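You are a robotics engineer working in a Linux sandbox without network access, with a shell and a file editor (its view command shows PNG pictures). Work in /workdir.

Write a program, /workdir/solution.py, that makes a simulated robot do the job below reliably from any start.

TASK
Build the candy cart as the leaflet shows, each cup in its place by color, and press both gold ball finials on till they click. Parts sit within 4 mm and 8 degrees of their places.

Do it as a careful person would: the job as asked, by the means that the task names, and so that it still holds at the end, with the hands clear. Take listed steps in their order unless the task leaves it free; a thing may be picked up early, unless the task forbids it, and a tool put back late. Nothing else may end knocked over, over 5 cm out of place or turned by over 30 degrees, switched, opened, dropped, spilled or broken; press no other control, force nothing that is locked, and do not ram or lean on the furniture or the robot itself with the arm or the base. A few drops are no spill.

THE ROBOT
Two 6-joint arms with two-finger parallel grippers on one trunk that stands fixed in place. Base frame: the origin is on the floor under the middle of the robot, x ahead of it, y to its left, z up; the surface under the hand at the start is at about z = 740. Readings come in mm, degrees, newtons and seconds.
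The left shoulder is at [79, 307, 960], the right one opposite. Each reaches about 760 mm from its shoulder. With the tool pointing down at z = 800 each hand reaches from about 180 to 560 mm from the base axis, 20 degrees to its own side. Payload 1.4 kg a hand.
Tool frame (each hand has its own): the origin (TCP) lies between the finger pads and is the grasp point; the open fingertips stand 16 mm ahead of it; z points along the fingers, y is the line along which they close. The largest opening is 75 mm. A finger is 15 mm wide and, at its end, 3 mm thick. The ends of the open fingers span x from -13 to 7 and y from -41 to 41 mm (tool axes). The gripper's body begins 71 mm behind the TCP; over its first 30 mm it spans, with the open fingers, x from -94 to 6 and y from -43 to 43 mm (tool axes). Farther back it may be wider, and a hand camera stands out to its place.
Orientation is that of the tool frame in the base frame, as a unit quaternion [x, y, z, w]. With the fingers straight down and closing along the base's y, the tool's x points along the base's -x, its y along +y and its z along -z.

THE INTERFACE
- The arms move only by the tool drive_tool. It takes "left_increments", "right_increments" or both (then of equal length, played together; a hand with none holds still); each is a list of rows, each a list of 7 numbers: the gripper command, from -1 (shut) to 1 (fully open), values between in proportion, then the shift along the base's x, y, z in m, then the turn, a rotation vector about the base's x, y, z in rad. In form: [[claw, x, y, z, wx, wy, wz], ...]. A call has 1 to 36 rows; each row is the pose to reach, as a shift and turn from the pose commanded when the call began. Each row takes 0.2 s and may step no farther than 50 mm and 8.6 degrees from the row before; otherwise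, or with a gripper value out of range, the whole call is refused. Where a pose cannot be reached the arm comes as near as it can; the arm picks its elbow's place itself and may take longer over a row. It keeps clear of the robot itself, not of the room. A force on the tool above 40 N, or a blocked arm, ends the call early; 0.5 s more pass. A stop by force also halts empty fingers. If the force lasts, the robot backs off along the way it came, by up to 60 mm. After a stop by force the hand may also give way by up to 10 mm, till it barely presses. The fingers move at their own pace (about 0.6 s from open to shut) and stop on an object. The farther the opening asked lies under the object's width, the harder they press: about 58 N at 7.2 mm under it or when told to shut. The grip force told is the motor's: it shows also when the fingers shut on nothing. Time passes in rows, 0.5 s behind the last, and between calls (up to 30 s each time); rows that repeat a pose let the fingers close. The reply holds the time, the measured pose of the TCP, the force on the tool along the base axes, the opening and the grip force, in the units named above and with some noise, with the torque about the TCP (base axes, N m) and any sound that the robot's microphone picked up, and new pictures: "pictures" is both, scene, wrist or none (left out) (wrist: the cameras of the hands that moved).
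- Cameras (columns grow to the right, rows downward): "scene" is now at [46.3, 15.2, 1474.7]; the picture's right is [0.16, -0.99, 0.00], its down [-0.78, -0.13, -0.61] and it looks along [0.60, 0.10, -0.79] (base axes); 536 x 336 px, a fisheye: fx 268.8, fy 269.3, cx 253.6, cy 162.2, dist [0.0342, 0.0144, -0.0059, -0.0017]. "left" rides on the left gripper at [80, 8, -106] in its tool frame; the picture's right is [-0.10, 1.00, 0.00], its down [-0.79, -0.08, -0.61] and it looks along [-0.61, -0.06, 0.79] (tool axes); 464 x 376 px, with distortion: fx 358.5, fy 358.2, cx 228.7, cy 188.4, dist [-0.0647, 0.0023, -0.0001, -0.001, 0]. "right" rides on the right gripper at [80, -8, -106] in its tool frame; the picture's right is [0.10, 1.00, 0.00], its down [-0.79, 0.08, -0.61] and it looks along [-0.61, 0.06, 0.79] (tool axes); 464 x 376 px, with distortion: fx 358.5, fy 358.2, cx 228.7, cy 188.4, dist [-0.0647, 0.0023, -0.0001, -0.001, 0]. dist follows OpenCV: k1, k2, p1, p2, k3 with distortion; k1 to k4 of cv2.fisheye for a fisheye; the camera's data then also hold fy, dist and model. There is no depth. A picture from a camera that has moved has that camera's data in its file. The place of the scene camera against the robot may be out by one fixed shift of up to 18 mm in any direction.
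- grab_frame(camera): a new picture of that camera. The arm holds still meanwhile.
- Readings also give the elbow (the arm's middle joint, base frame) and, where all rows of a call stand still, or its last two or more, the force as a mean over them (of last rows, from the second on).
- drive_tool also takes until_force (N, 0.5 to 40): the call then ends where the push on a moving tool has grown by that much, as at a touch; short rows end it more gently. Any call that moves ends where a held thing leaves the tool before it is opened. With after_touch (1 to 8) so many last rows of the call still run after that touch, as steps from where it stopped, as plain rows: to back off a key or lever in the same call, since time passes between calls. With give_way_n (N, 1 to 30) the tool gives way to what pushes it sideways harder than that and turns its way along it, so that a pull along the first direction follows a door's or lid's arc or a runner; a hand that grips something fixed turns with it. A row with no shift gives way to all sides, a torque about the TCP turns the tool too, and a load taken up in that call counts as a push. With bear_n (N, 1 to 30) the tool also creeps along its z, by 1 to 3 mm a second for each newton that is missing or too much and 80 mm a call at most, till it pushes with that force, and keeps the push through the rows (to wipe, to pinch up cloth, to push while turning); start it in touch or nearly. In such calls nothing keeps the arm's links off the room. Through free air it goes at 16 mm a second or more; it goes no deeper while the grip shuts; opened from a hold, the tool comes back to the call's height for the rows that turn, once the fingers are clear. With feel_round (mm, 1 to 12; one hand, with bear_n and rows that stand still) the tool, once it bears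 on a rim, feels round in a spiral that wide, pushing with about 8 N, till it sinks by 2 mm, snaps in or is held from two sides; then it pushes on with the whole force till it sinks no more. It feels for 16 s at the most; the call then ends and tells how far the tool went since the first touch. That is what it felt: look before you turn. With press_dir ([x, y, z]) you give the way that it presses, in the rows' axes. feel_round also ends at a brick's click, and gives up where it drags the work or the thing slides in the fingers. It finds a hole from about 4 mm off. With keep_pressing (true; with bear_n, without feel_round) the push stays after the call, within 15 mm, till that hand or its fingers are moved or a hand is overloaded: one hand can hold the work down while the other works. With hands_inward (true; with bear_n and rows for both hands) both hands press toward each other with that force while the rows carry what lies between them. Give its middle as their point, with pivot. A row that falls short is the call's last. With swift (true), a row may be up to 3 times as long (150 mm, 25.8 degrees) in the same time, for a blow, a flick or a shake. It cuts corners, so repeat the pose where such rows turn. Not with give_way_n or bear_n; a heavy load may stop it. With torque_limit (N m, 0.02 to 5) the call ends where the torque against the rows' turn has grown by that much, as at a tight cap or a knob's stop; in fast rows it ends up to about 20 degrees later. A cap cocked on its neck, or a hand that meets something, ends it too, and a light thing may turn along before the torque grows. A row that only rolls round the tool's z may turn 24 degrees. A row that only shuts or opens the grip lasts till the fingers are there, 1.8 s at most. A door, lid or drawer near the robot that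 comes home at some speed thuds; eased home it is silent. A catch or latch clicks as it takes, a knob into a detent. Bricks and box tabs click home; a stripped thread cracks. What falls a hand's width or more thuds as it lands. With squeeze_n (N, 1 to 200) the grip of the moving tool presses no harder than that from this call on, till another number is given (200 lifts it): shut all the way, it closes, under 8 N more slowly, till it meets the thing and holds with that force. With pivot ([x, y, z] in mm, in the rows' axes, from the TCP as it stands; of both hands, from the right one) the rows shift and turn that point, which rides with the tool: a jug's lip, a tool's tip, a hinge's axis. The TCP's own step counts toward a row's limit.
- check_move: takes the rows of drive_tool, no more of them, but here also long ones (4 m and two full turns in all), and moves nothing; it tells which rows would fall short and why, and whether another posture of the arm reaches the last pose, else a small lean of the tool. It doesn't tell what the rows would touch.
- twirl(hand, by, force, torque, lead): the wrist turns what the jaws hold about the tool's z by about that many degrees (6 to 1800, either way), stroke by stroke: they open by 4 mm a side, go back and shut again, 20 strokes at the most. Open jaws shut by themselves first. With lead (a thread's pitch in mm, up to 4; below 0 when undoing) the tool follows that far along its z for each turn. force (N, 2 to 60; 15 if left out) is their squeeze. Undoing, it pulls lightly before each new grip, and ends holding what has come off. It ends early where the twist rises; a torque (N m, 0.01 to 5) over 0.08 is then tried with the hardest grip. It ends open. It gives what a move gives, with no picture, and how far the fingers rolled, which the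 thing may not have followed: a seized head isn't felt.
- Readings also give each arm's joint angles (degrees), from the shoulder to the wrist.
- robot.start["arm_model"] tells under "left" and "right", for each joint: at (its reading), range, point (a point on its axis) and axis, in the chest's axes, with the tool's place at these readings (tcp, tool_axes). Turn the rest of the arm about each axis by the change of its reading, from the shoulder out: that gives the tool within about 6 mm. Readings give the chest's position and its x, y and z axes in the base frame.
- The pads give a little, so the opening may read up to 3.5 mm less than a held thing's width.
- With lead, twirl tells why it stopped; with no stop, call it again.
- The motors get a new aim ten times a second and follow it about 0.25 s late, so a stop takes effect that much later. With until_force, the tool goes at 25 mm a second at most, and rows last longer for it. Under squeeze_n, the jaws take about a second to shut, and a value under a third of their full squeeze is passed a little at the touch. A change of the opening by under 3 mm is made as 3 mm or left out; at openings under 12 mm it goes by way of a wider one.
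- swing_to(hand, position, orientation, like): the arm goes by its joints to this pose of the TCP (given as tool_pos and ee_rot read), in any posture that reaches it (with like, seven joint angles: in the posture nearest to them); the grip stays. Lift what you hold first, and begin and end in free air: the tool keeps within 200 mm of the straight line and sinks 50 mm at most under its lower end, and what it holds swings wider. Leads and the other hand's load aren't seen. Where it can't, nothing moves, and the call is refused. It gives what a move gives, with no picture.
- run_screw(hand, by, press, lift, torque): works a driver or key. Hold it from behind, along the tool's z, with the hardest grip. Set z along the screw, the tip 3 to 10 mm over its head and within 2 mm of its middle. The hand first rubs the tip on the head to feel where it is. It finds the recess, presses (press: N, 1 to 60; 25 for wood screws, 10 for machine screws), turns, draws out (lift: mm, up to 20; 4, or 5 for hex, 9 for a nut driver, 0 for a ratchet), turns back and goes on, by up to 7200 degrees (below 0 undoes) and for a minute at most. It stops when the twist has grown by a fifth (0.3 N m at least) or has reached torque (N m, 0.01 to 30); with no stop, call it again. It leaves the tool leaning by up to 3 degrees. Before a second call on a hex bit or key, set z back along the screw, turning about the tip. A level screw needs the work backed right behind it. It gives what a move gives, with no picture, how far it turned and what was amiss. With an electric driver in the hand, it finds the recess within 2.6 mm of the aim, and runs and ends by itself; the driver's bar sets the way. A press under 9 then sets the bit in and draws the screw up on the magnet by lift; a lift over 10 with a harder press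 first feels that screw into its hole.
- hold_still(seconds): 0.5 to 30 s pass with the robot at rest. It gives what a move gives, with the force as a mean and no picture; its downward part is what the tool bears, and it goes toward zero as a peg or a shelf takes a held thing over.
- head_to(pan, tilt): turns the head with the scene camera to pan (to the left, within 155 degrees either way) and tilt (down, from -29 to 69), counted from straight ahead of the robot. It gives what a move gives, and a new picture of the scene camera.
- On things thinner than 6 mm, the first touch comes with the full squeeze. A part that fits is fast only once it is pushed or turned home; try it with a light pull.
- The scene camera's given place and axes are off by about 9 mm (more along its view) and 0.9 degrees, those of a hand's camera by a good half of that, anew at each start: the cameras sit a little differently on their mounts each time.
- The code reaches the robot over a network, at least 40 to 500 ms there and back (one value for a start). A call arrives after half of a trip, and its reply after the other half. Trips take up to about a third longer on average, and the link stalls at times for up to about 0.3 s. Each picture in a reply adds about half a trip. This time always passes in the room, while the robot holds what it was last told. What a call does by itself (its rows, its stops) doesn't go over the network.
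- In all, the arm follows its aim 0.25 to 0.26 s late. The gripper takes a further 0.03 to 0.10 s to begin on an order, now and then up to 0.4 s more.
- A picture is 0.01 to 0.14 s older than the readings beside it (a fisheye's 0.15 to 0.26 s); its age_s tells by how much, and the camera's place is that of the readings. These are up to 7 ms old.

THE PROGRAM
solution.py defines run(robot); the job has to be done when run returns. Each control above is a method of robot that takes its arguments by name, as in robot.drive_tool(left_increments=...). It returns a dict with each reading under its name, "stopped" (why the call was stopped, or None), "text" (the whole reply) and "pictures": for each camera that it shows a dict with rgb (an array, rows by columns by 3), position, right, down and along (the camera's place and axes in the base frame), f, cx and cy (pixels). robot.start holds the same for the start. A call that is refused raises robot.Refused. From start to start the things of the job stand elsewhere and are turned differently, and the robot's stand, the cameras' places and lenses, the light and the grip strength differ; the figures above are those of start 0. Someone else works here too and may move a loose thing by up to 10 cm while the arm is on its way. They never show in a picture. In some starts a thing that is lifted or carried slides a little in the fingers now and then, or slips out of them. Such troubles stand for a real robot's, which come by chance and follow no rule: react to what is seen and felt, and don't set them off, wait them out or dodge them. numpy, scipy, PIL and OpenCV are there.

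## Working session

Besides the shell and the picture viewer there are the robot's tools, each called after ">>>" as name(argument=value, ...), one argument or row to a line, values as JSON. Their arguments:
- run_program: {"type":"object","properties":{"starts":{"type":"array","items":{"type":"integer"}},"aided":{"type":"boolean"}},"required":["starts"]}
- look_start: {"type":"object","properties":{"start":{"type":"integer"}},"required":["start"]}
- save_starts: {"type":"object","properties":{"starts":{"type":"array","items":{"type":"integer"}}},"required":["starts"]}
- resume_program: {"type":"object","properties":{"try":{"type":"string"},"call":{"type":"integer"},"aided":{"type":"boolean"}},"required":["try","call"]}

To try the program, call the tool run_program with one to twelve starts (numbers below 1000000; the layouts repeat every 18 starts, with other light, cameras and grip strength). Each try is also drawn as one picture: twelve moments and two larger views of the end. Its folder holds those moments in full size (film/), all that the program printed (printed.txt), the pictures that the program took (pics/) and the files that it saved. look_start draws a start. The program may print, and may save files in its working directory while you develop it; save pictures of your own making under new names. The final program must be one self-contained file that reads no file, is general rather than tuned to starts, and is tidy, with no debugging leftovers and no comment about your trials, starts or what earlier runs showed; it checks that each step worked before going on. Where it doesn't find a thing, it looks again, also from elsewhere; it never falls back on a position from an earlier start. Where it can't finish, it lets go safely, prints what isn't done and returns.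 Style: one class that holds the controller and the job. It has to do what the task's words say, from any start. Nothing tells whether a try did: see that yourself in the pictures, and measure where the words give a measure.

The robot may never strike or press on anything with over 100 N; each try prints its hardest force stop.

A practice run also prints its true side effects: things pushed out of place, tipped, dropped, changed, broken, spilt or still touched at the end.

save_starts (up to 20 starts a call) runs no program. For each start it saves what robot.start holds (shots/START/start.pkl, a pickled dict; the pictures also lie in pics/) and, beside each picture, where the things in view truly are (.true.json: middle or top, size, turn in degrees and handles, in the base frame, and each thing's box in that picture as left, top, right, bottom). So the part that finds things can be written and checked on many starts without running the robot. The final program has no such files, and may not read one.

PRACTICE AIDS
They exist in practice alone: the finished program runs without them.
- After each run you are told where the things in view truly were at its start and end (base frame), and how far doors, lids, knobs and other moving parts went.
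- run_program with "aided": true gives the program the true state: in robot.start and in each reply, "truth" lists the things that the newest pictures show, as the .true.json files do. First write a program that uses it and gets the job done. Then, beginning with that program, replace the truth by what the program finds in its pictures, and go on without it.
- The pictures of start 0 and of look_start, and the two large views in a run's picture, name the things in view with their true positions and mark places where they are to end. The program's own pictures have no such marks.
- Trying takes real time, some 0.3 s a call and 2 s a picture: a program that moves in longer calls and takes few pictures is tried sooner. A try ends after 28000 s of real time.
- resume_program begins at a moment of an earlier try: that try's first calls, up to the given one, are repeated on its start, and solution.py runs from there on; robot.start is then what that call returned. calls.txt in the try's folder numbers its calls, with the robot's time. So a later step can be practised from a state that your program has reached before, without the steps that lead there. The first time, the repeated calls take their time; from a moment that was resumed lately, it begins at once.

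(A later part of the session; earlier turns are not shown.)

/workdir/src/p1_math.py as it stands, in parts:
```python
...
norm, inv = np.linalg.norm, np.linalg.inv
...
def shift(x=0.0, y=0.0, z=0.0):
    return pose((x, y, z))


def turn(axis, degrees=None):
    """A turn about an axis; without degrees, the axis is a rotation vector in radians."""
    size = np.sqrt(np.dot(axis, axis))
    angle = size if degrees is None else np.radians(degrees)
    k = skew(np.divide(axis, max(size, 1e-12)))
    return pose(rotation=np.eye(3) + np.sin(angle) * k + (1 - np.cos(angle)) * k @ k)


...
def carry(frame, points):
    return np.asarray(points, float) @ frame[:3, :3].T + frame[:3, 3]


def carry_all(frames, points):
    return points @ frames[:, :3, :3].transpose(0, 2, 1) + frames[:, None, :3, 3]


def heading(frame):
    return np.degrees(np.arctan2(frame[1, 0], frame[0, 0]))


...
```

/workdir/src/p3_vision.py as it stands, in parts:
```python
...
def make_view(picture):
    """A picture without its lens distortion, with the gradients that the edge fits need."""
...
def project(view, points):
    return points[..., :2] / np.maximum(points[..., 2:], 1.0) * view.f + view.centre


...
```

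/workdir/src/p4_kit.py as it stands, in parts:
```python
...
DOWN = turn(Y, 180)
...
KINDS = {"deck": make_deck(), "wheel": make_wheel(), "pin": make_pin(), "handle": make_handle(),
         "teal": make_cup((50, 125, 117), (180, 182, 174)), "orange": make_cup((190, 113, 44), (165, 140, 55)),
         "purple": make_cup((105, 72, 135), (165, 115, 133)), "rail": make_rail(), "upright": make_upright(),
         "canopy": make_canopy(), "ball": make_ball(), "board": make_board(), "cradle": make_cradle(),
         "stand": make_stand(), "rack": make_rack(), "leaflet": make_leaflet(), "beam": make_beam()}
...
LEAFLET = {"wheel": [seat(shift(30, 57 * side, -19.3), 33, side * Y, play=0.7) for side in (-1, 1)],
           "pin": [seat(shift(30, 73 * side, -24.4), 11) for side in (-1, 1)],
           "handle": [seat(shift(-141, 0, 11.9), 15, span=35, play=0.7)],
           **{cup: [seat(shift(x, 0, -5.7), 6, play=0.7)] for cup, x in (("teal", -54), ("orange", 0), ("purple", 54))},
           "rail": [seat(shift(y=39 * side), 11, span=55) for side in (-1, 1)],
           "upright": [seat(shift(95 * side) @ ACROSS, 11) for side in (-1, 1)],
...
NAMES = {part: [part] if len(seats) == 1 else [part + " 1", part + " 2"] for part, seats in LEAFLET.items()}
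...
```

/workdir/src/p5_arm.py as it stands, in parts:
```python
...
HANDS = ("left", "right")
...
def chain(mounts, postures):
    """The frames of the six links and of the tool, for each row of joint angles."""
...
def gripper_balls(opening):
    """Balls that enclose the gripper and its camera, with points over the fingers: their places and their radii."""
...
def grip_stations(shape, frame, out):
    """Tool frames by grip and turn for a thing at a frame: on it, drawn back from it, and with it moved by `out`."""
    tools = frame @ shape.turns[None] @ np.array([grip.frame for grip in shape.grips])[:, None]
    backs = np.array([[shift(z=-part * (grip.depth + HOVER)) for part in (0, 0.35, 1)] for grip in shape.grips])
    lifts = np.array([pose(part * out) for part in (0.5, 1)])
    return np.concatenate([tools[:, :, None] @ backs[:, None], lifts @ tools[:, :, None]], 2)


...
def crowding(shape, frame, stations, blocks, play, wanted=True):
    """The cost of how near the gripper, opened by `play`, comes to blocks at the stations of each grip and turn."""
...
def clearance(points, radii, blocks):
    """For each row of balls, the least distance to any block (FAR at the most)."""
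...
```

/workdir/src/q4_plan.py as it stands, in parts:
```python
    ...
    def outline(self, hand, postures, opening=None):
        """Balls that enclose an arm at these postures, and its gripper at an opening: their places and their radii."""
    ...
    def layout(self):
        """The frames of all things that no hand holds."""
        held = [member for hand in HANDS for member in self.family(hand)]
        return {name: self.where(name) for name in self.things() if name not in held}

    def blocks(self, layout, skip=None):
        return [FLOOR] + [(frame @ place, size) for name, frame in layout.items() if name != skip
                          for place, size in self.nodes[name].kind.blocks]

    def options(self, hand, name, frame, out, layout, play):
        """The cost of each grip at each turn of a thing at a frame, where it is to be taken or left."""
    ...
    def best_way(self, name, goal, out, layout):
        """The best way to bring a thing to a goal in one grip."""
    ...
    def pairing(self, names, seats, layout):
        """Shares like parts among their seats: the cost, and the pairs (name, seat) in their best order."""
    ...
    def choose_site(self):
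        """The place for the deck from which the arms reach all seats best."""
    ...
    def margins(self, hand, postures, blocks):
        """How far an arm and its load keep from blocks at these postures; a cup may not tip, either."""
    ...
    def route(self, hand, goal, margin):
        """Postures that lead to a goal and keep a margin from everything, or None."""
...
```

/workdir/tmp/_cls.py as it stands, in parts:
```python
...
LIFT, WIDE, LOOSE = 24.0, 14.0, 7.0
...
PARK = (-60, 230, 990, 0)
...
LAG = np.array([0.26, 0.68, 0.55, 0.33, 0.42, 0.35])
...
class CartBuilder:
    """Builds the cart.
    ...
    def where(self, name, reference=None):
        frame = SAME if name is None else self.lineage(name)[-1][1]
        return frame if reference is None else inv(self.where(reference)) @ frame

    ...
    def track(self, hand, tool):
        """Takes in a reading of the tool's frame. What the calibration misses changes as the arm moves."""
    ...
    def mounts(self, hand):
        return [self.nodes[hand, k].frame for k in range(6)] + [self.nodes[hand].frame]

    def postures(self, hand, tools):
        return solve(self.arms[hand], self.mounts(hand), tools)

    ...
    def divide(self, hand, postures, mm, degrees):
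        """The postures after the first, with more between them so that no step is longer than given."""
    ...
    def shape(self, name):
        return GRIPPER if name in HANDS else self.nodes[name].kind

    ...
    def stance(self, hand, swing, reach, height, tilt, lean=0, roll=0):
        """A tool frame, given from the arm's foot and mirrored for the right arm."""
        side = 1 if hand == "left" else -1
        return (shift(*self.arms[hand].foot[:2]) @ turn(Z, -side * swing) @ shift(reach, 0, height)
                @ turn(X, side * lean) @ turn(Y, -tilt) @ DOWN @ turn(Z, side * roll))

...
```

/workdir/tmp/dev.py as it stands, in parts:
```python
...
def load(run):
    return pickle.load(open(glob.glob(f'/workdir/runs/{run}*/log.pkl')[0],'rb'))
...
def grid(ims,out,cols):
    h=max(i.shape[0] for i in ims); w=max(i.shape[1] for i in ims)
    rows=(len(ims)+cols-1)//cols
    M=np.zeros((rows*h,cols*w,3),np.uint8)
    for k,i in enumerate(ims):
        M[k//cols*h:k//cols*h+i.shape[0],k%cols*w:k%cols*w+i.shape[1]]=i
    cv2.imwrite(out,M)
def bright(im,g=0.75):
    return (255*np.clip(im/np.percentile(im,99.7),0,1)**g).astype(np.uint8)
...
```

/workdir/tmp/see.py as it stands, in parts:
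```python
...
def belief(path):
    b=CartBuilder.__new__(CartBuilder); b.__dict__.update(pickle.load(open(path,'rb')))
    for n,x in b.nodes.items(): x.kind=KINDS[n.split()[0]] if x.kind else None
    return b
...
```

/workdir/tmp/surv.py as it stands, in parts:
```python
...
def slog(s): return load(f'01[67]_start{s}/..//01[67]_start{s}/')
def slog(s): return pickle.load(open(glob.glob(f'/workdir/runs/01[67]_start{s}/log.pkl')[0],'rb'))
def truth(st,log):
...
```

```bash
cd /workdir/tmp; cat dev.py | head -60; cat > a1.py <<'E'
from see import *
np.set_printoptions(precision=1,suppress=True,linewidth=200)
b=belief('/workdir/runs/023_start1/ck647.pkl')
for a in b.arms.values():
    if not hasattr(a,'sag'): a.lag,a.sag=LAG,np.zeros(6)
print('left',b.where('left')[:3,3], b.where('left')[:3,2], b.arms['left'].posture, b.arms['left'].opening)
for n in ('deck','upright 1','upright 2'): print(n,b.where(n)[:3,3],heading(b.where(n)))
hand='left'
(goal,),(room,)=b.postures(hand,b.stance(hand,*PARK))
path=b.route(hand,goal,25)
print(path)
ps=np.array(b.divide(hand,np.vstack([b.arms[hand].posture,path]),15,4))
for n in ('upright 1','upright 2'):
    bl=b.blocks({n:b.where(n)})[1:]
    print(n,b.margins(hand,ps,bl))
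print(chain(b.mounts(hand),ps)[:,6,:3,3])
E
OMP_NUM_THREADS=1 python3 a1.py; OMP_NUM_THREADS=1 python3 see.py 026 649:none
```

```text
import sys,pickle,glob,json,time,os
for _f in sorted(glob.glob('/workdir/src/p*_*.py')): exec(compile(open(_f).read(),_f,'exec'))
open('/workdir/tmp/_cls.py','w').write(''.join(open(f).read() for f in sorted(glob.glob('/workdir/src/q*_*.py')))); exec(compile(open('/workdir/tmp/_cls.py').read(),'/workdir/tmp/_cls.py','exec'))
np.set_printoptions(precision=2,suppress=True,linewidth=170)
def load(run):
    return pickle.load(open(glob.glob(f'/workdir/runs/{run}*/log.pkl')[0],'rb'))
_c={}
def pics(run):
    if run not in _c:
        st,log=load(run); _c[run]=[r for r in log if r.get('pictures')]
    return _c[run]
def V(run,k,cam=None):
    r=pics(run)[k]; cam=cam or list(r['pictures'])[0]
    v=make_view(r['pictures'][cam]); v.reply=r; v.cam=cam
    if cam!='scene':
        v.tool=pose(r[cam+'_tool_pos'],Rotation.from_quat(r[cam+'_ee_rot']).as_matrix()); v.width=r[cam+'_width']
    return v
def grid(ims,out,cols):
    h=max(i.shape[0] for i in ims); w=max(i.shape[1] for i in ims)
    rows=(len(ims)+cols-1)//cols
    M=np.zeros((rows*h,cols*w,3),np.uint8)
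    for k,i in enumerate(ims):
        M[k//cols*h:k//cols*h+i.shape[0],k%cols*w:k%cols*w+i.shape[1]]=i
    cv2.imwrite(out,M)
def bright(im,g=0.75):
    return (255*np.clip(im/np.percentile(im,99.7),0,1)**g).astype(np.uint8)
def rectify(v,frame,x0,x1,y0,y1,sc=4,step=10,cam=None):
    """plane z=0 of frame (world)"""
    xs=np.arange(x0,x1,1/sc); ys=np.arange(y1,y0,-1/sc)
    P=np.stack([*np.meshgrid(xs,ys),np.zeros((len(ys),len(xs)))],-1)
    uv=project(v,carry((inv(v.frame)@frame) if cam is None else cam@frame,P)).astype(np.float32)
    im=np.ascontiguousarray(bright(cv2.remap(v.image,uv,None,cv2.INTER_CUBIC))[...,::-1])
    for x in range(int(np.ceil(x0/step))*step,int(x1),step):
        for y in range(int(np.ceil(y0/step))*step,int(y1),step):
            c=(int((x-x0)*sc),int((y1-y)*sc)); cv2.circle(im,c,1,(255,0,0) if x and y else (0,0,255),-1)
        if x%(2*step)==0: cv2.putText(im,str(x),(int((x-x0)*sc)-10,12),0,0.4,(0,255,255),1)
    for y in range(int(np.ceil(y0/step))*step,int(y1),step):
        if y%(2*step)==0: cv2.putText(im,str(y),(0,int((y1-y)*sc)+4),0,0.4,(0,255,255),1)
    return im
def overlay(v,bodies,behind=None,sc=2,crop=None,flip=True,text='',spacing=3):
    e=visible_edges(v,bodies,render(v,bodies,behind),spacing)
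    im=np.ascontiguousarray(cv2.resize(bright(v.image),None,fx=sc,fy=sc,interpolation=cv2.INTER_CUBIC)[...,::-1])
    uv=project(v,e.spots)
    if len(uv):
        pl,stg=edge_peaks(v,e,3); hit=(stg*np.exp(-0.5*pl**2)).max(1)
        for p,h in zip(uv,hit):
            cv2.circle(im,tuple(np.round(((p+0.5)*sc-0.5)*16).astype(int)),12,(255,255,0) if h>0.35 else (0,0,255),-1,cv2.LINE_AA,4)
        if crop is not None:
            lo=np.maximum(uv.min(0)-crop,0)*sc; hi=(uv.max(0)+crop)*sc
            im=im[int(lo[1]):int(hi[1]),int(lo[0]):int(hi[0])]
    if flip and getattr(v,'cam','')!='scene': im=im[::-1,::-1]
    im=np.ascontiguousarray(im)
    cv2.putText(im,text,(3,14),0,0.5,(0,255,255),1)
    return im
def darkmask(v,thr=0.30):
    """hide fingers: big dark component touching the bottom"""
    g=cv2.GaussianBlur(v.image,(0,0),1.5); lum=g.mean(2); sat=(g.max(2)-g.min(2))
    m=((lum<thr*np.percentile(lum,90)+12)&(sat<0.2*lum+4)).astype(np.uint8)
    m=cv2.morphologyEx(m,cv2.MORPH_OPEN,np.ones((7,7))); m[-50:]=1; m[:120]=0
    n,l=cv2.connectedComponents(m); m=(l==l[-1,200]).astype(np.uint8)
left [495.3 126.9 941.5] [ 0.2 -0.4 -0.9] [ 16.9  33.7  70.8  56.5  67.7 -40.3] 13.0
deck [429.2  52.9 805.4] 27.280422395798897
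upright 1 [345.    8.3 804.9] -62.382621485029
upright 2 [514.4  95.3 804.7] -62.85843506755352
[[-57.9   2.   99.6  81.3  90.1   3.9]]
upright 1 [60. 60. 60. 60. 60. 60. 60. 60. 60. 60. 60. 60. 60. 60. 60. 60. 60. 60. 60. 60. 60. 60. 60. 60. 60. 60. 60. 60. 60. 60. 60. 60.]
upright 2 [26.6 60.  60.  60.  60.  60.  60.  60.  60.  60.  60.  60.  60.  60.  60.  60.  60.  60.  60.  60.  60.  60.  60.  60.  60.  60.  60.  60.  60.  60.  60.  60. ]
[[495.3 148.3 943.4]
 [494.2 169.3 945.4]
 [492.1 190.1 947.3]
 [489.  210.4 949.2]
 [485.  230.2 951. ]
 [480.1 249.6 952.9]
 [474.2 268.5 954.7]
 [467.6 286.7 956.5]
 [460.2 304.4 958.3]
 [452.  321.4 960. ]
 [443.1 337.8 961.7]
 [433.5 353.4 963.4]
 [423.3 368.4 965.1]
 [412.5 382.5 966.7]
 [401.3 395.9 968.3]
 [389.5 408.5 969.9]
 [377.3 420.3 971.4]
 [364.7 431.3 972.9]
 [351.8 441.5 974.4]
 [338.6 450.8 975.8]
 [325.2 459.3 977.2]
 [311.6 467.  978.6]
 [297.8 473.8 979.9]
 [284.  479.8 981.2]
 [270.1 485.  982.4]
 [256.2 489.4 983.6]
 [242.3 492.9 984.8]
 [228.5 495.7 985.9]
 [214.8 497.7 987. ]
 [201.3 498.9 988. ]
 [188.  499.4 989. ]
 [174.9 499.2 990. ]]
```

View /tmp/see.png

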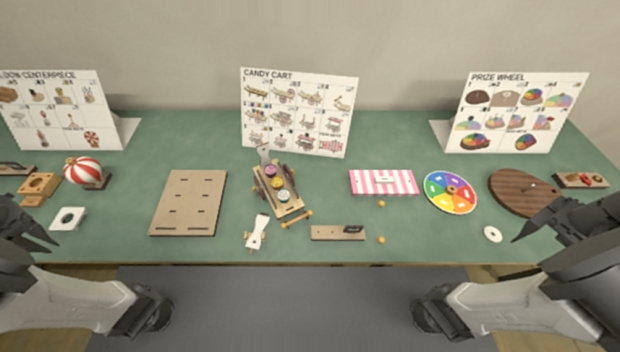

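```bash
cd /workdir; ls runs/026*/pics runs/026*/film runs/024*/film runs/023*/film | tr '\n' ' '; diff <(head -648 runs/026*/calls.txt) <(head -648 runs/023*/calls.txt) | head; cat runs/024*/dbg.txt | cut -c1-150 | head -5
```

```text
runs/023_start1/film: 00_269s.png 01_299s.png 02_352s.png 03_392s.png 04_438s.png 05_513s.png 06_546s.png 07_639s.png 08_709s.png 09_790s.png 10_924s.png 11_997s.png  runs/024_start1/film: 00_513s.png 01_542s.png 02_603s.png 03_637s.png 04_671s.png 05_749s.png 06_789s.png 07_876s.png 08_927s.png 09_976s.png 10_1087s.png 11_1133s.png  runs/026_start1/film: 00_985s.png 01_985s.png 02_985s.png 03_989s.png 04_989s.png 05_989s.png 06_989s.png 07_989s.png 08_989s.png 09_1007s.png 10_1007s.png 11_1007s.png  runs/026_start1/pics: 707_left.json 707_left.png 709_scene.json 709_scene.png 712_right.json 712_right.png 714_right.json 714_right.png 720_right.json 720_right.png 647,648c647,648
< 647 984.7 s grab_frame
< 648 989.4 s drive_tool
---
> 647 984.3 s grab_frame
> 648 989.7 s drive_tool
[541]  take upright 1 left w6 cost 0.9 tilt 20 at [480.6 307.8 839.8]
[544]  look l upright 1:0.68/151/2/1.3 rack:0.92/168/2/1.9
[545]   nudge 0 [ 0.9 -0.8  2. ] -> [ 0.9 -0.8  2. ] 0.3deg
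[546]  look l upright 1:0.71/152/1/0.6 rack:0.92/162/1/1.3
[547]   nudge 0 [-0.1  0.7 -0.3] -> [-0.1  0.7 -0.3] 0.2deg
```

View /workdir/runs/026_start1/film.png

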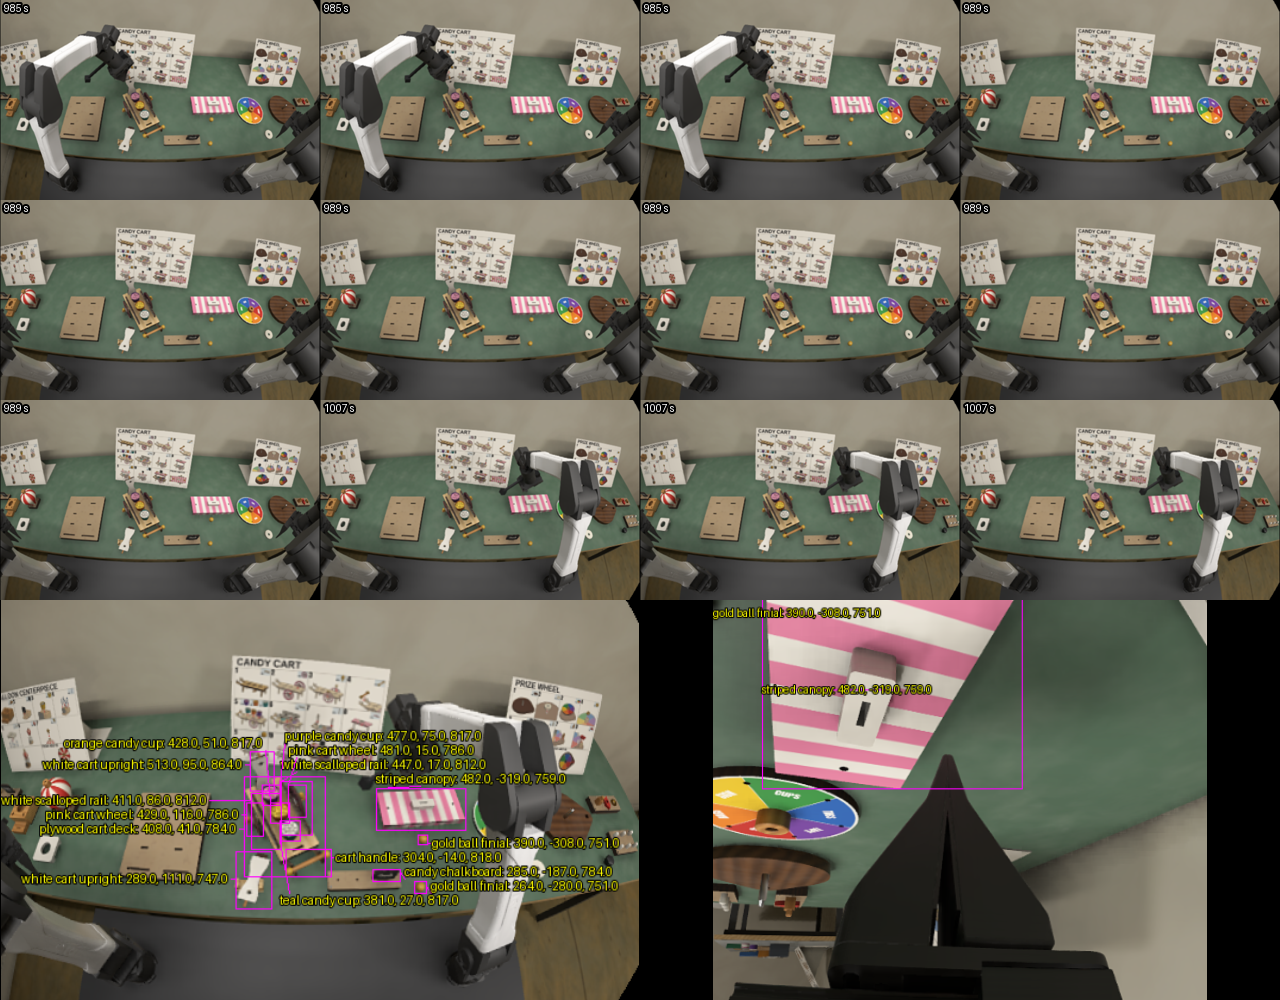

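```bash
cd /workdir/tmp; cat dry.py mock.py; cat det.py | head -40; cat layouts.py | head -30; ls -la w1.pkl; ls ../shots | tr '\n' ' '
```

```text
"""dry run on the mock with the surveyed belief, no pictures"""
import sys,pickle,os,time,numpy as np
from mock import Mock
S={}; exec(compile(open('/workdir/solution.py').read(),'/workdir/solution.py','exec'),S); globals().update(S)
os.makedirs('/tmp/dry',exist_ok=True); os.chdir('/tmp/dry')
class Dry(Dev):
    def save(s,t): pass
    def look(s,c,*n): return [True]*len(n)
    def survey(s):
        nodes,s.cov,_=pickle.load(open(f'/workdir/tmp/w{K}.pkl','rb')); s.nodes=nodes
        for n,x in s.nodes.items(): x.kind=KINDS[n.split()[0]] if x.kind else None
        s.note(s.robot.r.reply())
        for h in HANDS: s.arms[h].lag*=0; s.park(h)
    def take(s,way): s.gw=way.grip.width; super().take(way)
    def note(s,r):
        for h in HANDS:
            if r[h+'_width']<1: r[h+'_width']=s.gw-1
        return super().note(r)
S['Dev']=Dry; S['CFG']['parts']=list(LEAFLET)
for K in sys.argv[1:]:
    open('dbg.txt','w').close(); m=Mock(S,pickle.load(open(f'/workdir/shots/{K}/start.pkl','rb'))); run(m); t=open('dbg.txt').read()
    print(K,m.calls,m.rows,[l for l in t.splitlines() if 'set_down' in l][:1],' '.join(t.splitlines()[-3:]) if 'Error' not in t else [l for l in t.splitlines() if '==' in l][-1]+'\n'+t[-400:],flush=True)
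"""kinematic mock of the robot, no pictures"""
import pickle,sys,numpy as np
class Refused(Exception): pass
class Mock:
    Refused=Refused
    def __init__(s,S,start):
        s.S=S; s.start=start; s.arms={h:S['make_arm'](start,h) for h in S['HANDS']}
        s.T={h:S['chain'](a.mounts,a.start)[0,6] for h,a in s.arms.items()}; s.w={h:75. for h in s.T}; s.calls=0; s.rows=0
    def reply(s):
        r={'stopped':None,'text':'','pictures':{},'t':s.rows*.2}
        for h,T in s.T.items():
            r[h+'_tool_pos']=T[:3,3].copy(); r[h+'_ee_rot']=s.S['Rotation'].from_matrix(T[:3,:3]).as_quat(); r[h+'_width']=s.w[h]; r[h+'_ft_force']=[0,0,0]; r[h+'_mean force']=[0,0,0]
        s.calls+=1; return r
    def drive_tool(s,left_increments=None,right_increments=None,**k):
        for h,rows in (('left',left_increments),('right',right_increments)):
            if rows is None: continue
            assert 1<=len(rows)<=36; T0=s.T[h]; s.rows+=len(rows)
            for row in rows:
                assert -1<=row[0]<=1
                T=s.S['turn'](np.array(row[4:]))@T0; T[:3,3]=T0[:3,3]+np.array(row[1:4])*1000
                d,a=s.S['gap'](s.T[h],T); assert d<=50 and a<=8.6,(d,a)
                s.T[h]=T; s.w[h]=(row[0]+1)*37.5
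        return s.reply()
    def head_to(s,**k): return s.reply()
    def grab_frame(s,**k): return {'pictures':{},'stopped':None,'text':''}
    def hold_still(s,**k): return s.reply()
if __name__=='__main__':
    S={}; exec(compile(open('/workdir/solution.py').read(),'/workdir/solution.py','exec'),S)
    for k in sys.argv[1:]:
        m=Mock(S,pickle.load(open(f'/workdir/shots/{k}/start.pkl','rb'))); S['run'](m); print(k,m.calls,m.rows)
from surv import *
ST={}
for s in map(int,sys.argv[1:]):
    st,log=slog(s); W=truth(st,log); R=Replay(st,log); b=CartBuilder(R); t=time.time(); views=[]; out=[]
    for R.k,r in enumerate(log):
        b.note(r); c=list(r['pictures'])[0]; v=b.snap(c); v.cam=c; views.append(v)
        if c in HANDS: b.observe(v,c)
    big='leaflet rack deck canopy'.split(); small='stand cradle teal orange purple'.split()+['ball 1','ball 2','pin 1','pin 2']
    for n in big+small: b.lay(n,AWAY)
    for n,(p,T) in RACKED.items(): b.add(n,p,T,spread(.7,(1,13 if 'wheel' in n else .5,.5)),KINDS[n.split()[0]])
    def fnd(n,tried):
        e=lambda T:min([norm(T[:2,3]-W[m][:2,3])+(50*(abs(wrap(heading(T)-heading(W[m])))>30) if n in('deck','stand','rack') else 0) for m in W if m.split()[0]==n.split()[0]],default=0)
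        g=[(a+c/2,a,c) for a,c,T,_ in tried if e(T)<35 and (n!='leaflet' or a>.7)]; w=[(a+c/2,a,c) for a,c,T,_ in tried if e(T)>=35]
        g=max(g,default=(0,0,0)); w=max(w,default=(0,0,0)); ST.setdefault(n.split()[0],[]).append([*g,*w,len(tried)])
        if g[0]<w[0]+.1 or g[1]<.45: out.append(f'{n}: good {g[1]:.2f}/{g[2]:.2f} wrong {w[1]:.2f}/{w[2]:.2f}')
    b.found=fnd
    for n in big: b.find(n,views[:1])
    t1=time.time()
    for v in b.recall(views[1:]): b.take_in(v)
    t2=time.time()
    for n in small: b.find(n,views)
    err={n:round(min(norm(b.where(m)[:3,3]-W[n][:3,3]) for m in b.things() if m.split()[0]==n.split()[0])) for n in W}
    print(s,np.round([t1-t,t2-t1,time.time()-t2]),' '.join(out),{n:e for n,e in err.items() if e>6},flush=True)
    pickle.dump((b.nodes,b.cov,b.arms),open(f'w{s}.pkl','wb'))
for n,x in ST.items(): x=np.array(x); print(n,'good min',x[:,1:3].min(0),'med',np.median(x[:,1:3],0),'wrong max',x[:,4:6].max(0),x[:,6].mean().round(1))
import json,glob,numpy as np,cv2
def things(s):
    out=[]
    for f in sorted(glob.glob(f'/workdir/shots/{s}/pics/*.true.json')):
        d=json.load(open(f)); d=d if isinstance(d,list) else d.get('things',d)
        for t in d:
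            if not any(t['name']==u['name'] and np.allclose(t['centre'],u['centre'],atol=3) for u in out): out.append(t)
    return out
if __name__=='__main__':
    ims=[]; sc=0.42
    names=set()
    for s in range(18):
        im=np.full((int(850*sc),int(1200*sc),3),255,np.uint8)
        P=lambda p:(int((580-p[1])*sc),int((850-p[0])*sc))
        for y in (300,-300):
            for r in (480,610): cv2.circle(im,P((60,y)),int(r*sc),(210,210,210),1)
        for x in range(200,900,100): cv2.line(im,P((x,20)),P((x,-20)),(150,150,150),1)
        for t in things(s):
            n=t['name']; names.add(n); c=np.array(t['centre'][:2]); a=np.radians(t['yaw']); L,W,H=t['size']
            if 'wheel' in n and 'cart' in n: W=16
            if 'handle' in n and 'cart' in n: L,W=18,103
            u=np.array([np.cos(a),np.sin(a)]); v=np.array([-u[1],u[0]])
            col=(0,0,0)
            for k,cc in (('teal',(150,150,0)),('orange',(0,130,255)),('purple',(200,0,150)),('pin ',(0,0,255)),('axle',(0,0,255)),('finial',(0,180,200)),('canopy',(180,100,255)),('deck',(0,90,160))):
                if k in n+' ': col=cc
            if 'deck' in n:
                o=c+23*u
                for (x0,x1,y0,y1) in ((-107,107,-48,48),(24,36,-82,82),(-153,-107,30,36),(-153,-107,-36,-30)):
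                    cv2.polylines(im,[np.array([P(o+x*u+y*v) for x,y in ((x0,y0),(x1,y0),(x1,y1),(x0,y1))])],True,col,1)
            elif 'cup' in n or 'finial' in n or 'axle' in n: cv2.circle(im,P(c),int(L/2*sc+1),col,-1)
-rw-r--r-- 1 agent agent 1314065 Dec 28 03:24 w1.pkl
0 1 10 11 12 13 14 15 16 17 2 3 4 5 6 7 8 9 
```

```bash
cd /workdir/tmp; cat > plan.py <<'E'
from dev import *
def world(K):
    b=CartBuilder.__new__(CartBuilder); b.nodes,b.cov,_=pickle.load(open(f'/workdir/tmp/w{K}.pkl','rb'))
    st=pickle.load(open(f'/workdir/shots/{K}/start.pkl','rb')); a=CartBuilder(type('R',(),{'start':st})); b.arms=a.arms; b.robot=a.robot
    for n,x in b.nodes.items(): x.kind=KINDS[n.split()[0]] if x.kind else None
    for h in HANDS:
        p=b.postures(h,b.stance(h,*PARK))[0][0]; b.track(h,chain(b.arms[h].mounts,p)[0,6]); b.arms[h].aim=p
    return b
if __name__=='__main__':
  for K in sys.argv[1:]:
    b=world(K); t=time.time(); site=b.choose_site(); L=b.layout(); out=[]
    if site is not None: w=b.best_way('deck',site,LIFT*Z,L); L['deck']=site; out.append(f'deck {w.hand[0]}{w.cost:.0f}')
    for part,seats in LEAFLET.items():
        for name,place in b.pairing(NAMES[part],seats,L)[1]:
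            base=L[place.base]; w=b.best_way(name,base@place.frame,base[:3,:3]@place.out,L)
            if w.cost>3.5:
                tk=[np.isfinite(b.options(h,name,L[name],LIFT*Z,L,WIDE)).any() for h in HANDS]; lv=[np.isfinite(b.options(h,name,base@place.frame,base[:3,:3]@place.out,L,LOOSE)).any() for h in HANDS]
                out.append(f"{name} {w.cost:.0f}"+(f" at {L[name][:2,3].round()} z{L[name][2,2]:.0f} take {np.array(tk)*1} leave {np.array(lv)*1}" if w.cost>10 else ''))
            L[name]=base@place.frame
    print(K,f'{time.time()-t:.0f}s',None if site is None else (site[:2,3],round(heading(site))),'; '.join(out),flush=True)
E
export OMP_NUM_THREADS=1; (python3 plan.py 0 1 2 3 4 5 6 7 8 > o1.txt 2>&1 & python3 plan.py 9 10 11 12 13 14 15 16 17 > o2.txt 2>&1; wait); cat o1.txt o2.txt | sed 's/array//'
```

```text
0 43s (([390., -20.]), -75) deck r0; pin 2 inf at [ 195. -232.] z1 take [0 0] leave [1 1]
1 45s (([430.,  60.]), 30) deck r1
2 23s (([290., -40.]), 180) deck r1
3 28s (([470., 100.]), -60) deck l0; ball 2 4
4 20s (([290.,   0.]), 180) deck l1
5 40s (([290., -60.]), 180) deck r1
6 36s (([290., -40.]), 180) deck r1
7 31s (([470.,  20.]), 180) deck l1; ball 2 4; ball 1 4
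8 19s (([290., -40.]), 90) deck l1
9 22s (([290., -40.]), 180) deck l1
10 57s (([450.,  80.]), 180) deck l1; ball 1 4
11 32s (([450.,  20.]), 15) deck l1; ball 2 4
12 30s (([310., -40.]), 165) deck r1
13 37s (([450., 120.]), -165) deck l1
14 43s (([450., -20.]), -60) deck r1; pin 2 inf at [ 308. -200.] z0 take [0 0] leave [1 0]; ball 2 4
15 24s (([290.,  20.]), 90) deck l1
16 21s (([450.,   0.]), 0) deck r1; pin 2 inf at [0. 0.] z1 take [0 0] leave [1 0]
17 60s (([410., -20.]), 150) deck r1
```

```bash
cd /workdir/tmp; cat > a2.py <<'E'
from plan import *
for K in (0,14,16):
    b=world(K); L=b.layout()
    print(K,{n:(L[n][:3,3].round().tolist(),round(heading(L[n])),L[n][:3,2].round(1).tolist()) for n in ('pin 1','pin 2','stand','cradle','deck')})
    if K==16: continue
    name='pin 2'; shape=KINDS['pin']; st=grip_stations(shape,L[name],LIFT*Z); blocks=b.blocks(L,name)
    for h in HANDS:
        ps,room=b.postures(h,st); room=room.reshape(st.shape[:3]).min(2); cr=crowding(shape,L[name],st,blocks,WIDE)
        print(h,'room',room.max(1).round(),'free',np.isfinite(cr).sum(1),'both',(np.isfinite(cr)&(room>1)).sum(1))
import cv2
ims=[]
for K in (0,14,16):
    r=glob.glob(f'/workdir/runs/01[67]_start{K}')[0]; im=cv2.imread(sorted(glob.glob(r+'/pics/*scene.png'))[-1]); ims.append(cv2.resize(im[110:270,130:400],None,fx=2.3,fy=2.3,interpolation=cv2.INTER_CUBIC))
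grid(ims,'/tmp/see.png',2)
E
OMP_NUM_THREADS=1 python3 a2.py
```

```text
0 {'pin 1': ([203.0, -125.0, 740.0], 0, [-0.0, 0.0, 1.0]), 'pin 2': ([195.0, -232.0, 740.0], 0, [-0.0, -0.0, 1.0]), 'stand': ([235.0, -238.0, 758.0], -90, [0.0, -0.0, 1.0]), 'cradle': ([225.0, 71.0, 740.0], 0, [0.0, -0.0, 1.0]), 'deck': ([364.0, -6.0, 806.0], -103, [-0.0, 0.0, 1.0])}
left room [ 21.  19.  16.   7. -99.  44.  65.  70.  65.  17.  16.  11.   7. -10.  16.  22.  60.  48.] free [0 0 0 0 0 0 0 0 0 0 0 0 0 0 0 0 0 0] both [0 0 0 0 0 0 0 0 0 0 0 0 0 0 0 0 0 0]
right room [ 40.  40.  31.  22.  12.  13.  12.   8.   2.  36.  31.  27.  22.  17.  38.  39.   2. -15.] free [0 0 0 0 0 0 0 0 0 0 0 0 0 0 0 0 0 0] both [0 0 0 0 0 0 0 0 0 0 0 0 0 0 0 0 0 0]
14 {'pin 1': ([260.0, -66.0, 740.0], 0, [-0.0, 0.0, 1.0]), 'pin 2': ([308.0, -200.0, 746.0], 93, [1.0, 0.0, 0.0]), 'stand': ([284.0, -288.0, 758.0], -90, [0.0, 0.0, 1.0]), 'cradle': ([274.0, 21.0, 740.0], 0, [-0.0, 0.0, 1.0]), 'deck': ([478.0, -18.0, 806.0], -28, [0.0, 0.0, 1.0])}
left room [-99. -99. -99. -99. -99. -99. -99. -99.   5. -99. -99. -99. -99. -99.   1.   1.  15.  38.] free [0 0 0 0 0 0 0 0 0 0 0 0 0 0 1 0 0 0] both [0 0 0 0 0 0 0 0 0 0 0 0 0 0 0 0 0 0]
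right room [-26. -41. -99. -99. -99. -99. -99. -18.   0. -99. -99. -99. -99. -99.  -9.  -9.   8.  23.] free [0 0 0 0 0 0 0 0 0 0 0 0 0 0 1 0 0 0] both [0 0 0 0 0 0 0 0 0 0 0 0 0 0 0 0 0 0]
16 {'pin 1': ([502.0, -250.0, 740.0], 0, [-0.0, 0.0, 1.0]), 'pin 2': ([0.0, 0.0, 5000.0], 0, [0.0, 0.0, 1.0]), 'stand': ([384.0, -188.0, 758.0], -90, [0.0, -0.0, 1.0]), 'cradle': ([375.0, 121.0, 740.0], 0, [-0.0, 0.0, 1.0]), 'deck': ([586.0, 91.0, 806.0], -15, [-0.0, 0.0, 1.0])}
```

View /tmp/see.png

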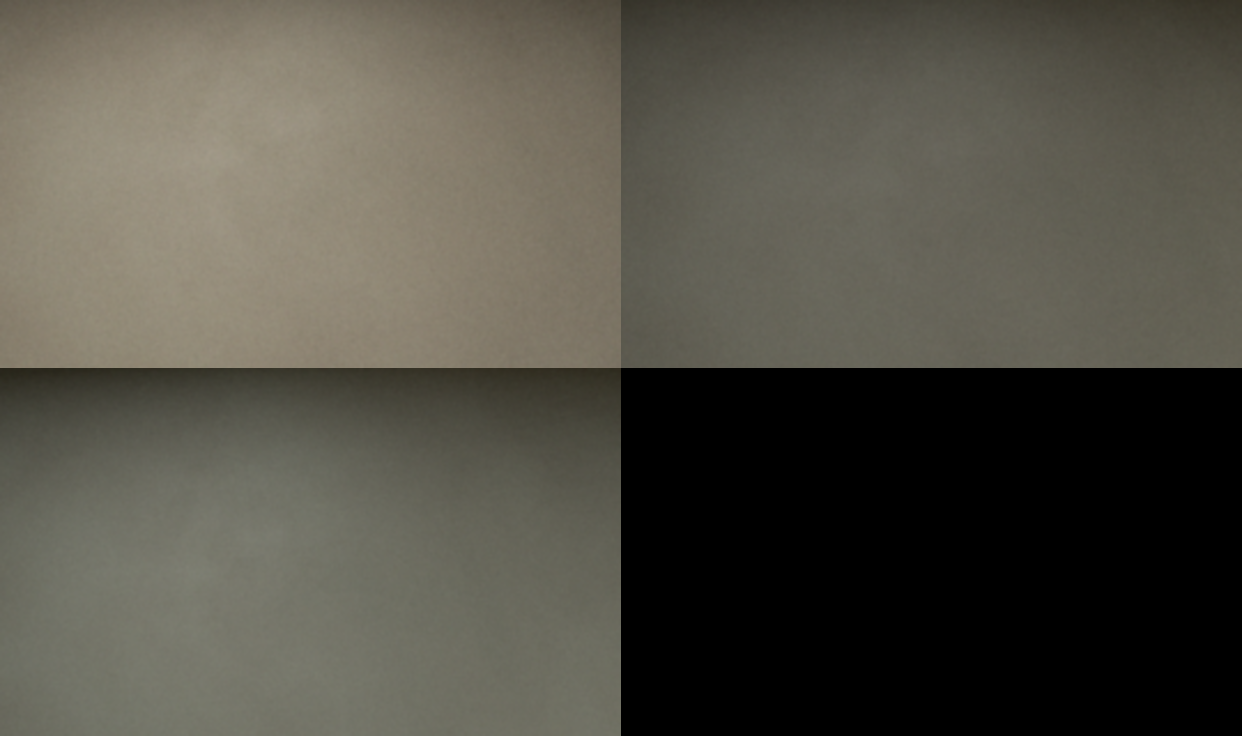

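```bash
cd /workdir/tmp; cat surv.py | head -40; cat > a2.py <<'E'
from surv import *
ims=[]
for K,near in ((0,(195,-232)),(14,(308,-200)),(16,None)):
    st,log=slog(K); W=truth(st,log)
    print(K,{n:W[n][:3,3].round().tolist() for n in W if 'pin' in n})
    p=W['pin 2'][:3,3] if near is None else np.r_[near,750]
    if near is None: p=min((W[n][:3,3] for n in W if 'pin' in n),key=lambda q:-norm(q[:2]-[502,-250]))
    c=[]
    for r in log:
        cam=list(r['pictures'])[0]; v=make_view(r['pictures'][cam]); q=carry(inv(v.frame),p); uv=project(v,q)
        if q[2]>0 and (uv>50).all() and (uv<v.size-[50,90]).all(): c.append((norm(q)/v.f,uv,v,cam))
    c.sort(key=lambda x:x[0])
    for _,uv,v,cam in c[:3]:
        u,w=uv.astype(int); im=bright(v.image)[max(w-60,0):w+60,max(u-70,0):u+70,::-1]
        ims.append(cv2.resize(im if cam=='scene' else im[::-1,::-1],None,fx=2,fy=2,interpolation=cv2.INTER_CUBIC))
    ims+=[np.zeros((5,5,3),np.uint8)]*(3-len(c[:3]))
grid(ims,'/tmp/see.png',3)
E
OMP_NUM_THREADS=1 python3 a2.py
```

```text
from dev import *
def slog(s): return load(f'01[67]_start{s}/..//01[67]_start{s}/')
def slog(s): return pickle.load(open(glob.glob(f'/workdir/runs/01[67]_start{s}/log.pkl')[0],'rb'))
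def truth(st,log):
    T={}
    for r in [st]+log:
        for t in r.get('truth',[]): T[(t['name'],tuple(np.round(np.array(t['centre'])/6)))]=t
    L=[]
    for t in T.values():
        if not any(u['name']==t['name'] and norm(np.subtract(u['centre'],t['centre']))<8 for u in L): L.append(t)
    G=lambda n:[t for t in L if n in t['name']]
    F=lambda t,z,dx=0,dy=0:shift(*t['centre'][:2],z)@turn(Z,t['yaw']+dy)@shift(dx)
    W={}
    w=np.mean([t['centre'] for t in G('cart wheel')],0); W['rack']=shift(w[0],w[1],758)
    W['deck']=F(G('deck')[0],806,23); W['canopy']=F(G('canopy')[0],757.3); W['stand']=F(G('chalk')[0],758); W['cradle']=F(G('cart handle')[0],740)
    for c in('teal','orange','purple'): W[c]=F(G(c+' candy')[0],740)
    for k,t in enumerate(G('axle pin')): W[f'pin {k+1}']=F(t,740) if t['centre'][2]>750 else F(t,746.4)@turn(Y,90)@shift(z=-14.5)
    for k,t in enumerate(G('finial')): W[f'ball {k+1}']=F(t,740)
    return W
class Replay:
    def __init__(s,st,log): s.start=st; s.log=log; s.k=0
    def grab_frame(s,camera): return s.log[s.k]
FLAT=lambda mm,deg:spread((mm,mm,0.1),(0.05,0.05,deg))
Q=turn(Z,-90)
RACKED={'wheel 1':('rack',shift(0,52,33)@Q),'wheel 2':('rack',shift(0,-52,33)@Q),'rail 1':('rack',shift(60)@Q),'rail 2':('rack',shift(120)@Q),'upright 1':('rack',shift(185,45)@Q),'upright 2':('rack',shift(185,-45)@Q),'board':('stand',SAME),'handle':('cradle',shift(z=21))}
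def populate(b,W,mm=8,deg=2,noise=1):
    for n,T in W.items(): b.add(n,None,moved(T,noise*np.random.randn(6)*[mm,mm,0,0,0,deg/57]*.7),FLAT(mm,deg),KINDS[n.split()[0]])
    for n,(p,T) in RACKED.items(): b.add(n,p,T,spread(.7,(1,13 if 'wheel' in n else .5,.5)),KINDS[n.split()[0]])
if __name__=='__main__':
  CL={}
  for s in map(int,sys.argv[1:]):
    st,log=slog(s); W=truth(st,log); R=Replay(st,log); b=CartBuilder(R); np.random.seed(s); populate(b,W); t=time.time(); ims=[]; views=[]
    def rep(v,n,r,search): print(f'{n}:{r.score:.2f}/{r.count}/{r.strain:.0f}/s{search:.0f}',end=' ')
    if len(sys.argv)==2: b.report=rep
    for R.k,r in enumerate(log):
        b.note(r); c=list(r['pictures'])[0]; v=b.snap(c); v.cam=c
        for n in ([c] if c in HANDS else [])+b.shown(v): b.observe(v,n)
        d=b.scenery(v); col=np.zeros(d.face.shape,int); 
        base=np.vstack([[MAT]]+[m.colours for m,_ in b.bodies(list(dict.fromkeys(d.names)),v.camera)]); owners=np.array(['mat']+d.names)[np.searchsorted(d.firsts,np.arange(len(base)),'right')]
        pat=d.patches[d.face].astype(np.float32); inner=(cv2.erode(pat,np.ones((3,3)))==cv2.dilate(pat,np.ones((3,3))))&v.valid&(d.near<1/170)
0 {'pin 1': [195.0, -232.0, 740.0], 'pin 2': [203.0, -125.0, 740.0]}
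14 {'pin 1': [261.0, -67.0, 740.0], 'pin 2': [325.0, -212.0, 746.0]}
16 {'pin 1': [502.0, -251.0, 740.0], 'pin 2': [353.0, -163.0, 740.0]}
```

View /tmp/see.png

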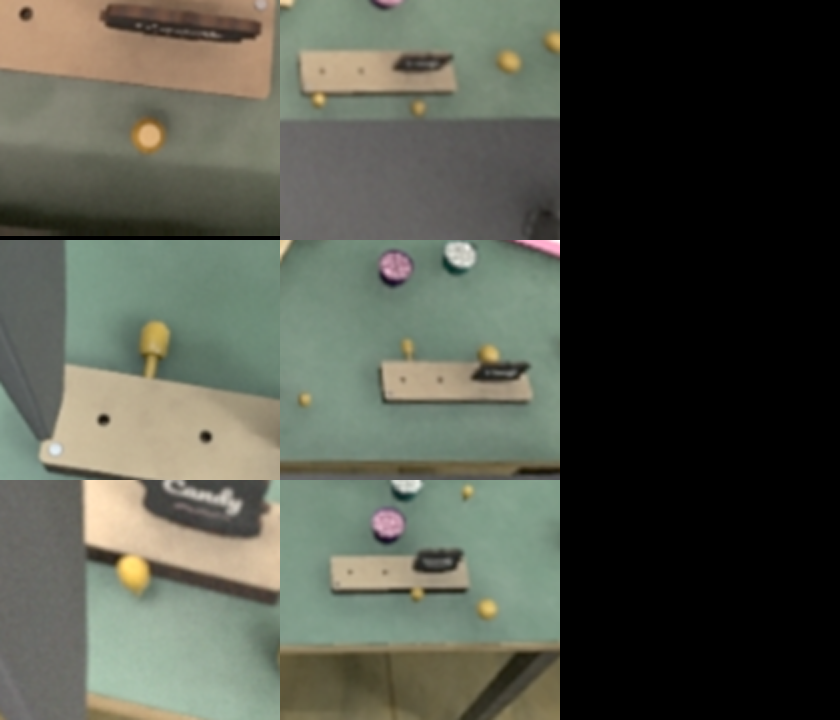

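```bash
cd /workdir/tmp; cat > a3.py <<'E'
from plan import *
def scan(K,frame=None,lean=(0,),tilts=range(-40,60,10),h=22,pad=8,yaws=range(0,360,10),op=22):
    b=world(K); L=b.layout(); F=L['pin 2'] if frame is None else frame; blocks=b.blocks(L,'pin 2')
    for le in lean:
      res=[]
      C=[(y,t) for y in yaws for t in tilts]
      T=np.array([F@turn(Z,y)@shift(1,0,h)@turn(X,le)@turn(Y,-t)@DOWN@shift(z=-pad) for y,t in C])
      pl,ra=gripper_balls(op); cl=np.minimum(clearance(carry_all(T,pl),ra,blocks),clearance(carry_all(T@shift(z=-20),pl),ra,blocks))
      for hand in HANDS:
        ps,room=b.postures(hand,T); ac=clearance(*b.outline(hand,ps),blocks); c=np.where(room>2,np.minimum(cl,ac),-99)
        print(K,'lean',le,hand,[(C[k],round(c[k],1),round(room[k])) for k in np.argsort(-c)[:4]])
scan(0,lean=(0,10,-10,20,-20))
scan(16,shift(353,-163,740))
b=world(14); F=b.where('pin 2'); print(F)
y=[y for y in range(0,360,1) if abs((F@turn(Z,y))[2,1])<0.009]; print(y)
scan(14,tilts=range(-140,141,10),yaws=y,pad=12,h=19.5)
E
OMP_NUM_THREADS=1 python3 a3.py | sed 's/np.float64//g'
```

```text
0 lean 0 left [((30, -10), (-1.9), 16), ((40, -10), (-2.0), 5), ((40, -40), (-2.7), 10), ((30, -20), (-3.7), 18)]
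0 lean 0 right [((20, -10), (-1.6), 31), ((330, -10), (-1.9), 25), ((30, -10), (-1.9), 31), ((40, -10), (-2.0), 31)]
0 lean 10 left [((40, -40), (-4.5), 11), ((190, 40), (-5.3), 15), ((40, -30), (-5.8), 10), ((210, 50), (-8.9), 35)]
0 lean 10 right [((80, -30), (-0.6), 43), ((340, -10), (-1.8), 22), ((330, -10), (-1.9), 19), ((320, -10), (-1.9), 16)]
0 lean -10 left [((10, -10), (-0.9), 32), ((20, -20), (-1.6), 29), ((30, -10), (-1.7), 15), ((20, -10), (-1.7), 26)]
0 lean -10 right [((10, -10), (-0.9), 33), ((60, -30), (-1.2), 45), ((20, -20), (-1.6), 42), ((30, -10), (-1.7), 32)]
0 lean 20 left [((190, 40), (-7.7), 15), ((200, 50), (-9.6), 23), ((210, 50), (-11.8), 36), ((180, 30), (-16.7), 8)]
0 lean 20 right [((80, -30), (-1.2), 37), ((350, -10), (-1.7), 23), ((330, -10), (-1.7), 15), ((340, -10), (-1.9), 19)]
0 lean -20 left [((40, -20), (-1.0), 7), ((10, -20), (-1.0), 40), ((20, -10), (-1.5), 26), ((10, -10), (-1.5), 37)]
0 lean -20 right [((50, -30), (-0.5), 42), ((40, -20), (-1.0), 40), ((10, -20), (-1.0), 44), ((20, -10), (-1.5), 36)]
16 lean 0 left [((180, -40), (2.8), 7), ((180, -10), (2.2), 3), ((180, -30), (2.1), 6), ((190, -30), (1.9), 18)]
16 lean 0 right [((0, 40), (1.7), 21), ((10, 40), (1.1), 19), ((350, 40), (1.1), 25), ((160, -30), (0.7), 6)]
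[[  -0.05   -0.      1.    307.98]
 [   1.     -0.      0.05 -199.61]
 [   0.      1.      0.    746.36]
 [   0.      0.      0.      1.  ]]
[90, 270]
14 lean 0 left [((90, -110), (-1.9), 6), ((90, -120), (-7.0), 8), ((270, 140), (-10.3), 38), ((270, 130), (-23.1), 36)]
14 lean 0 right [((270, 90), (3.6), 55), ((270, 100), (3.4), 44), ((270, 110), (2.8), 33), ((270, 80), (2.7), 44)]
```

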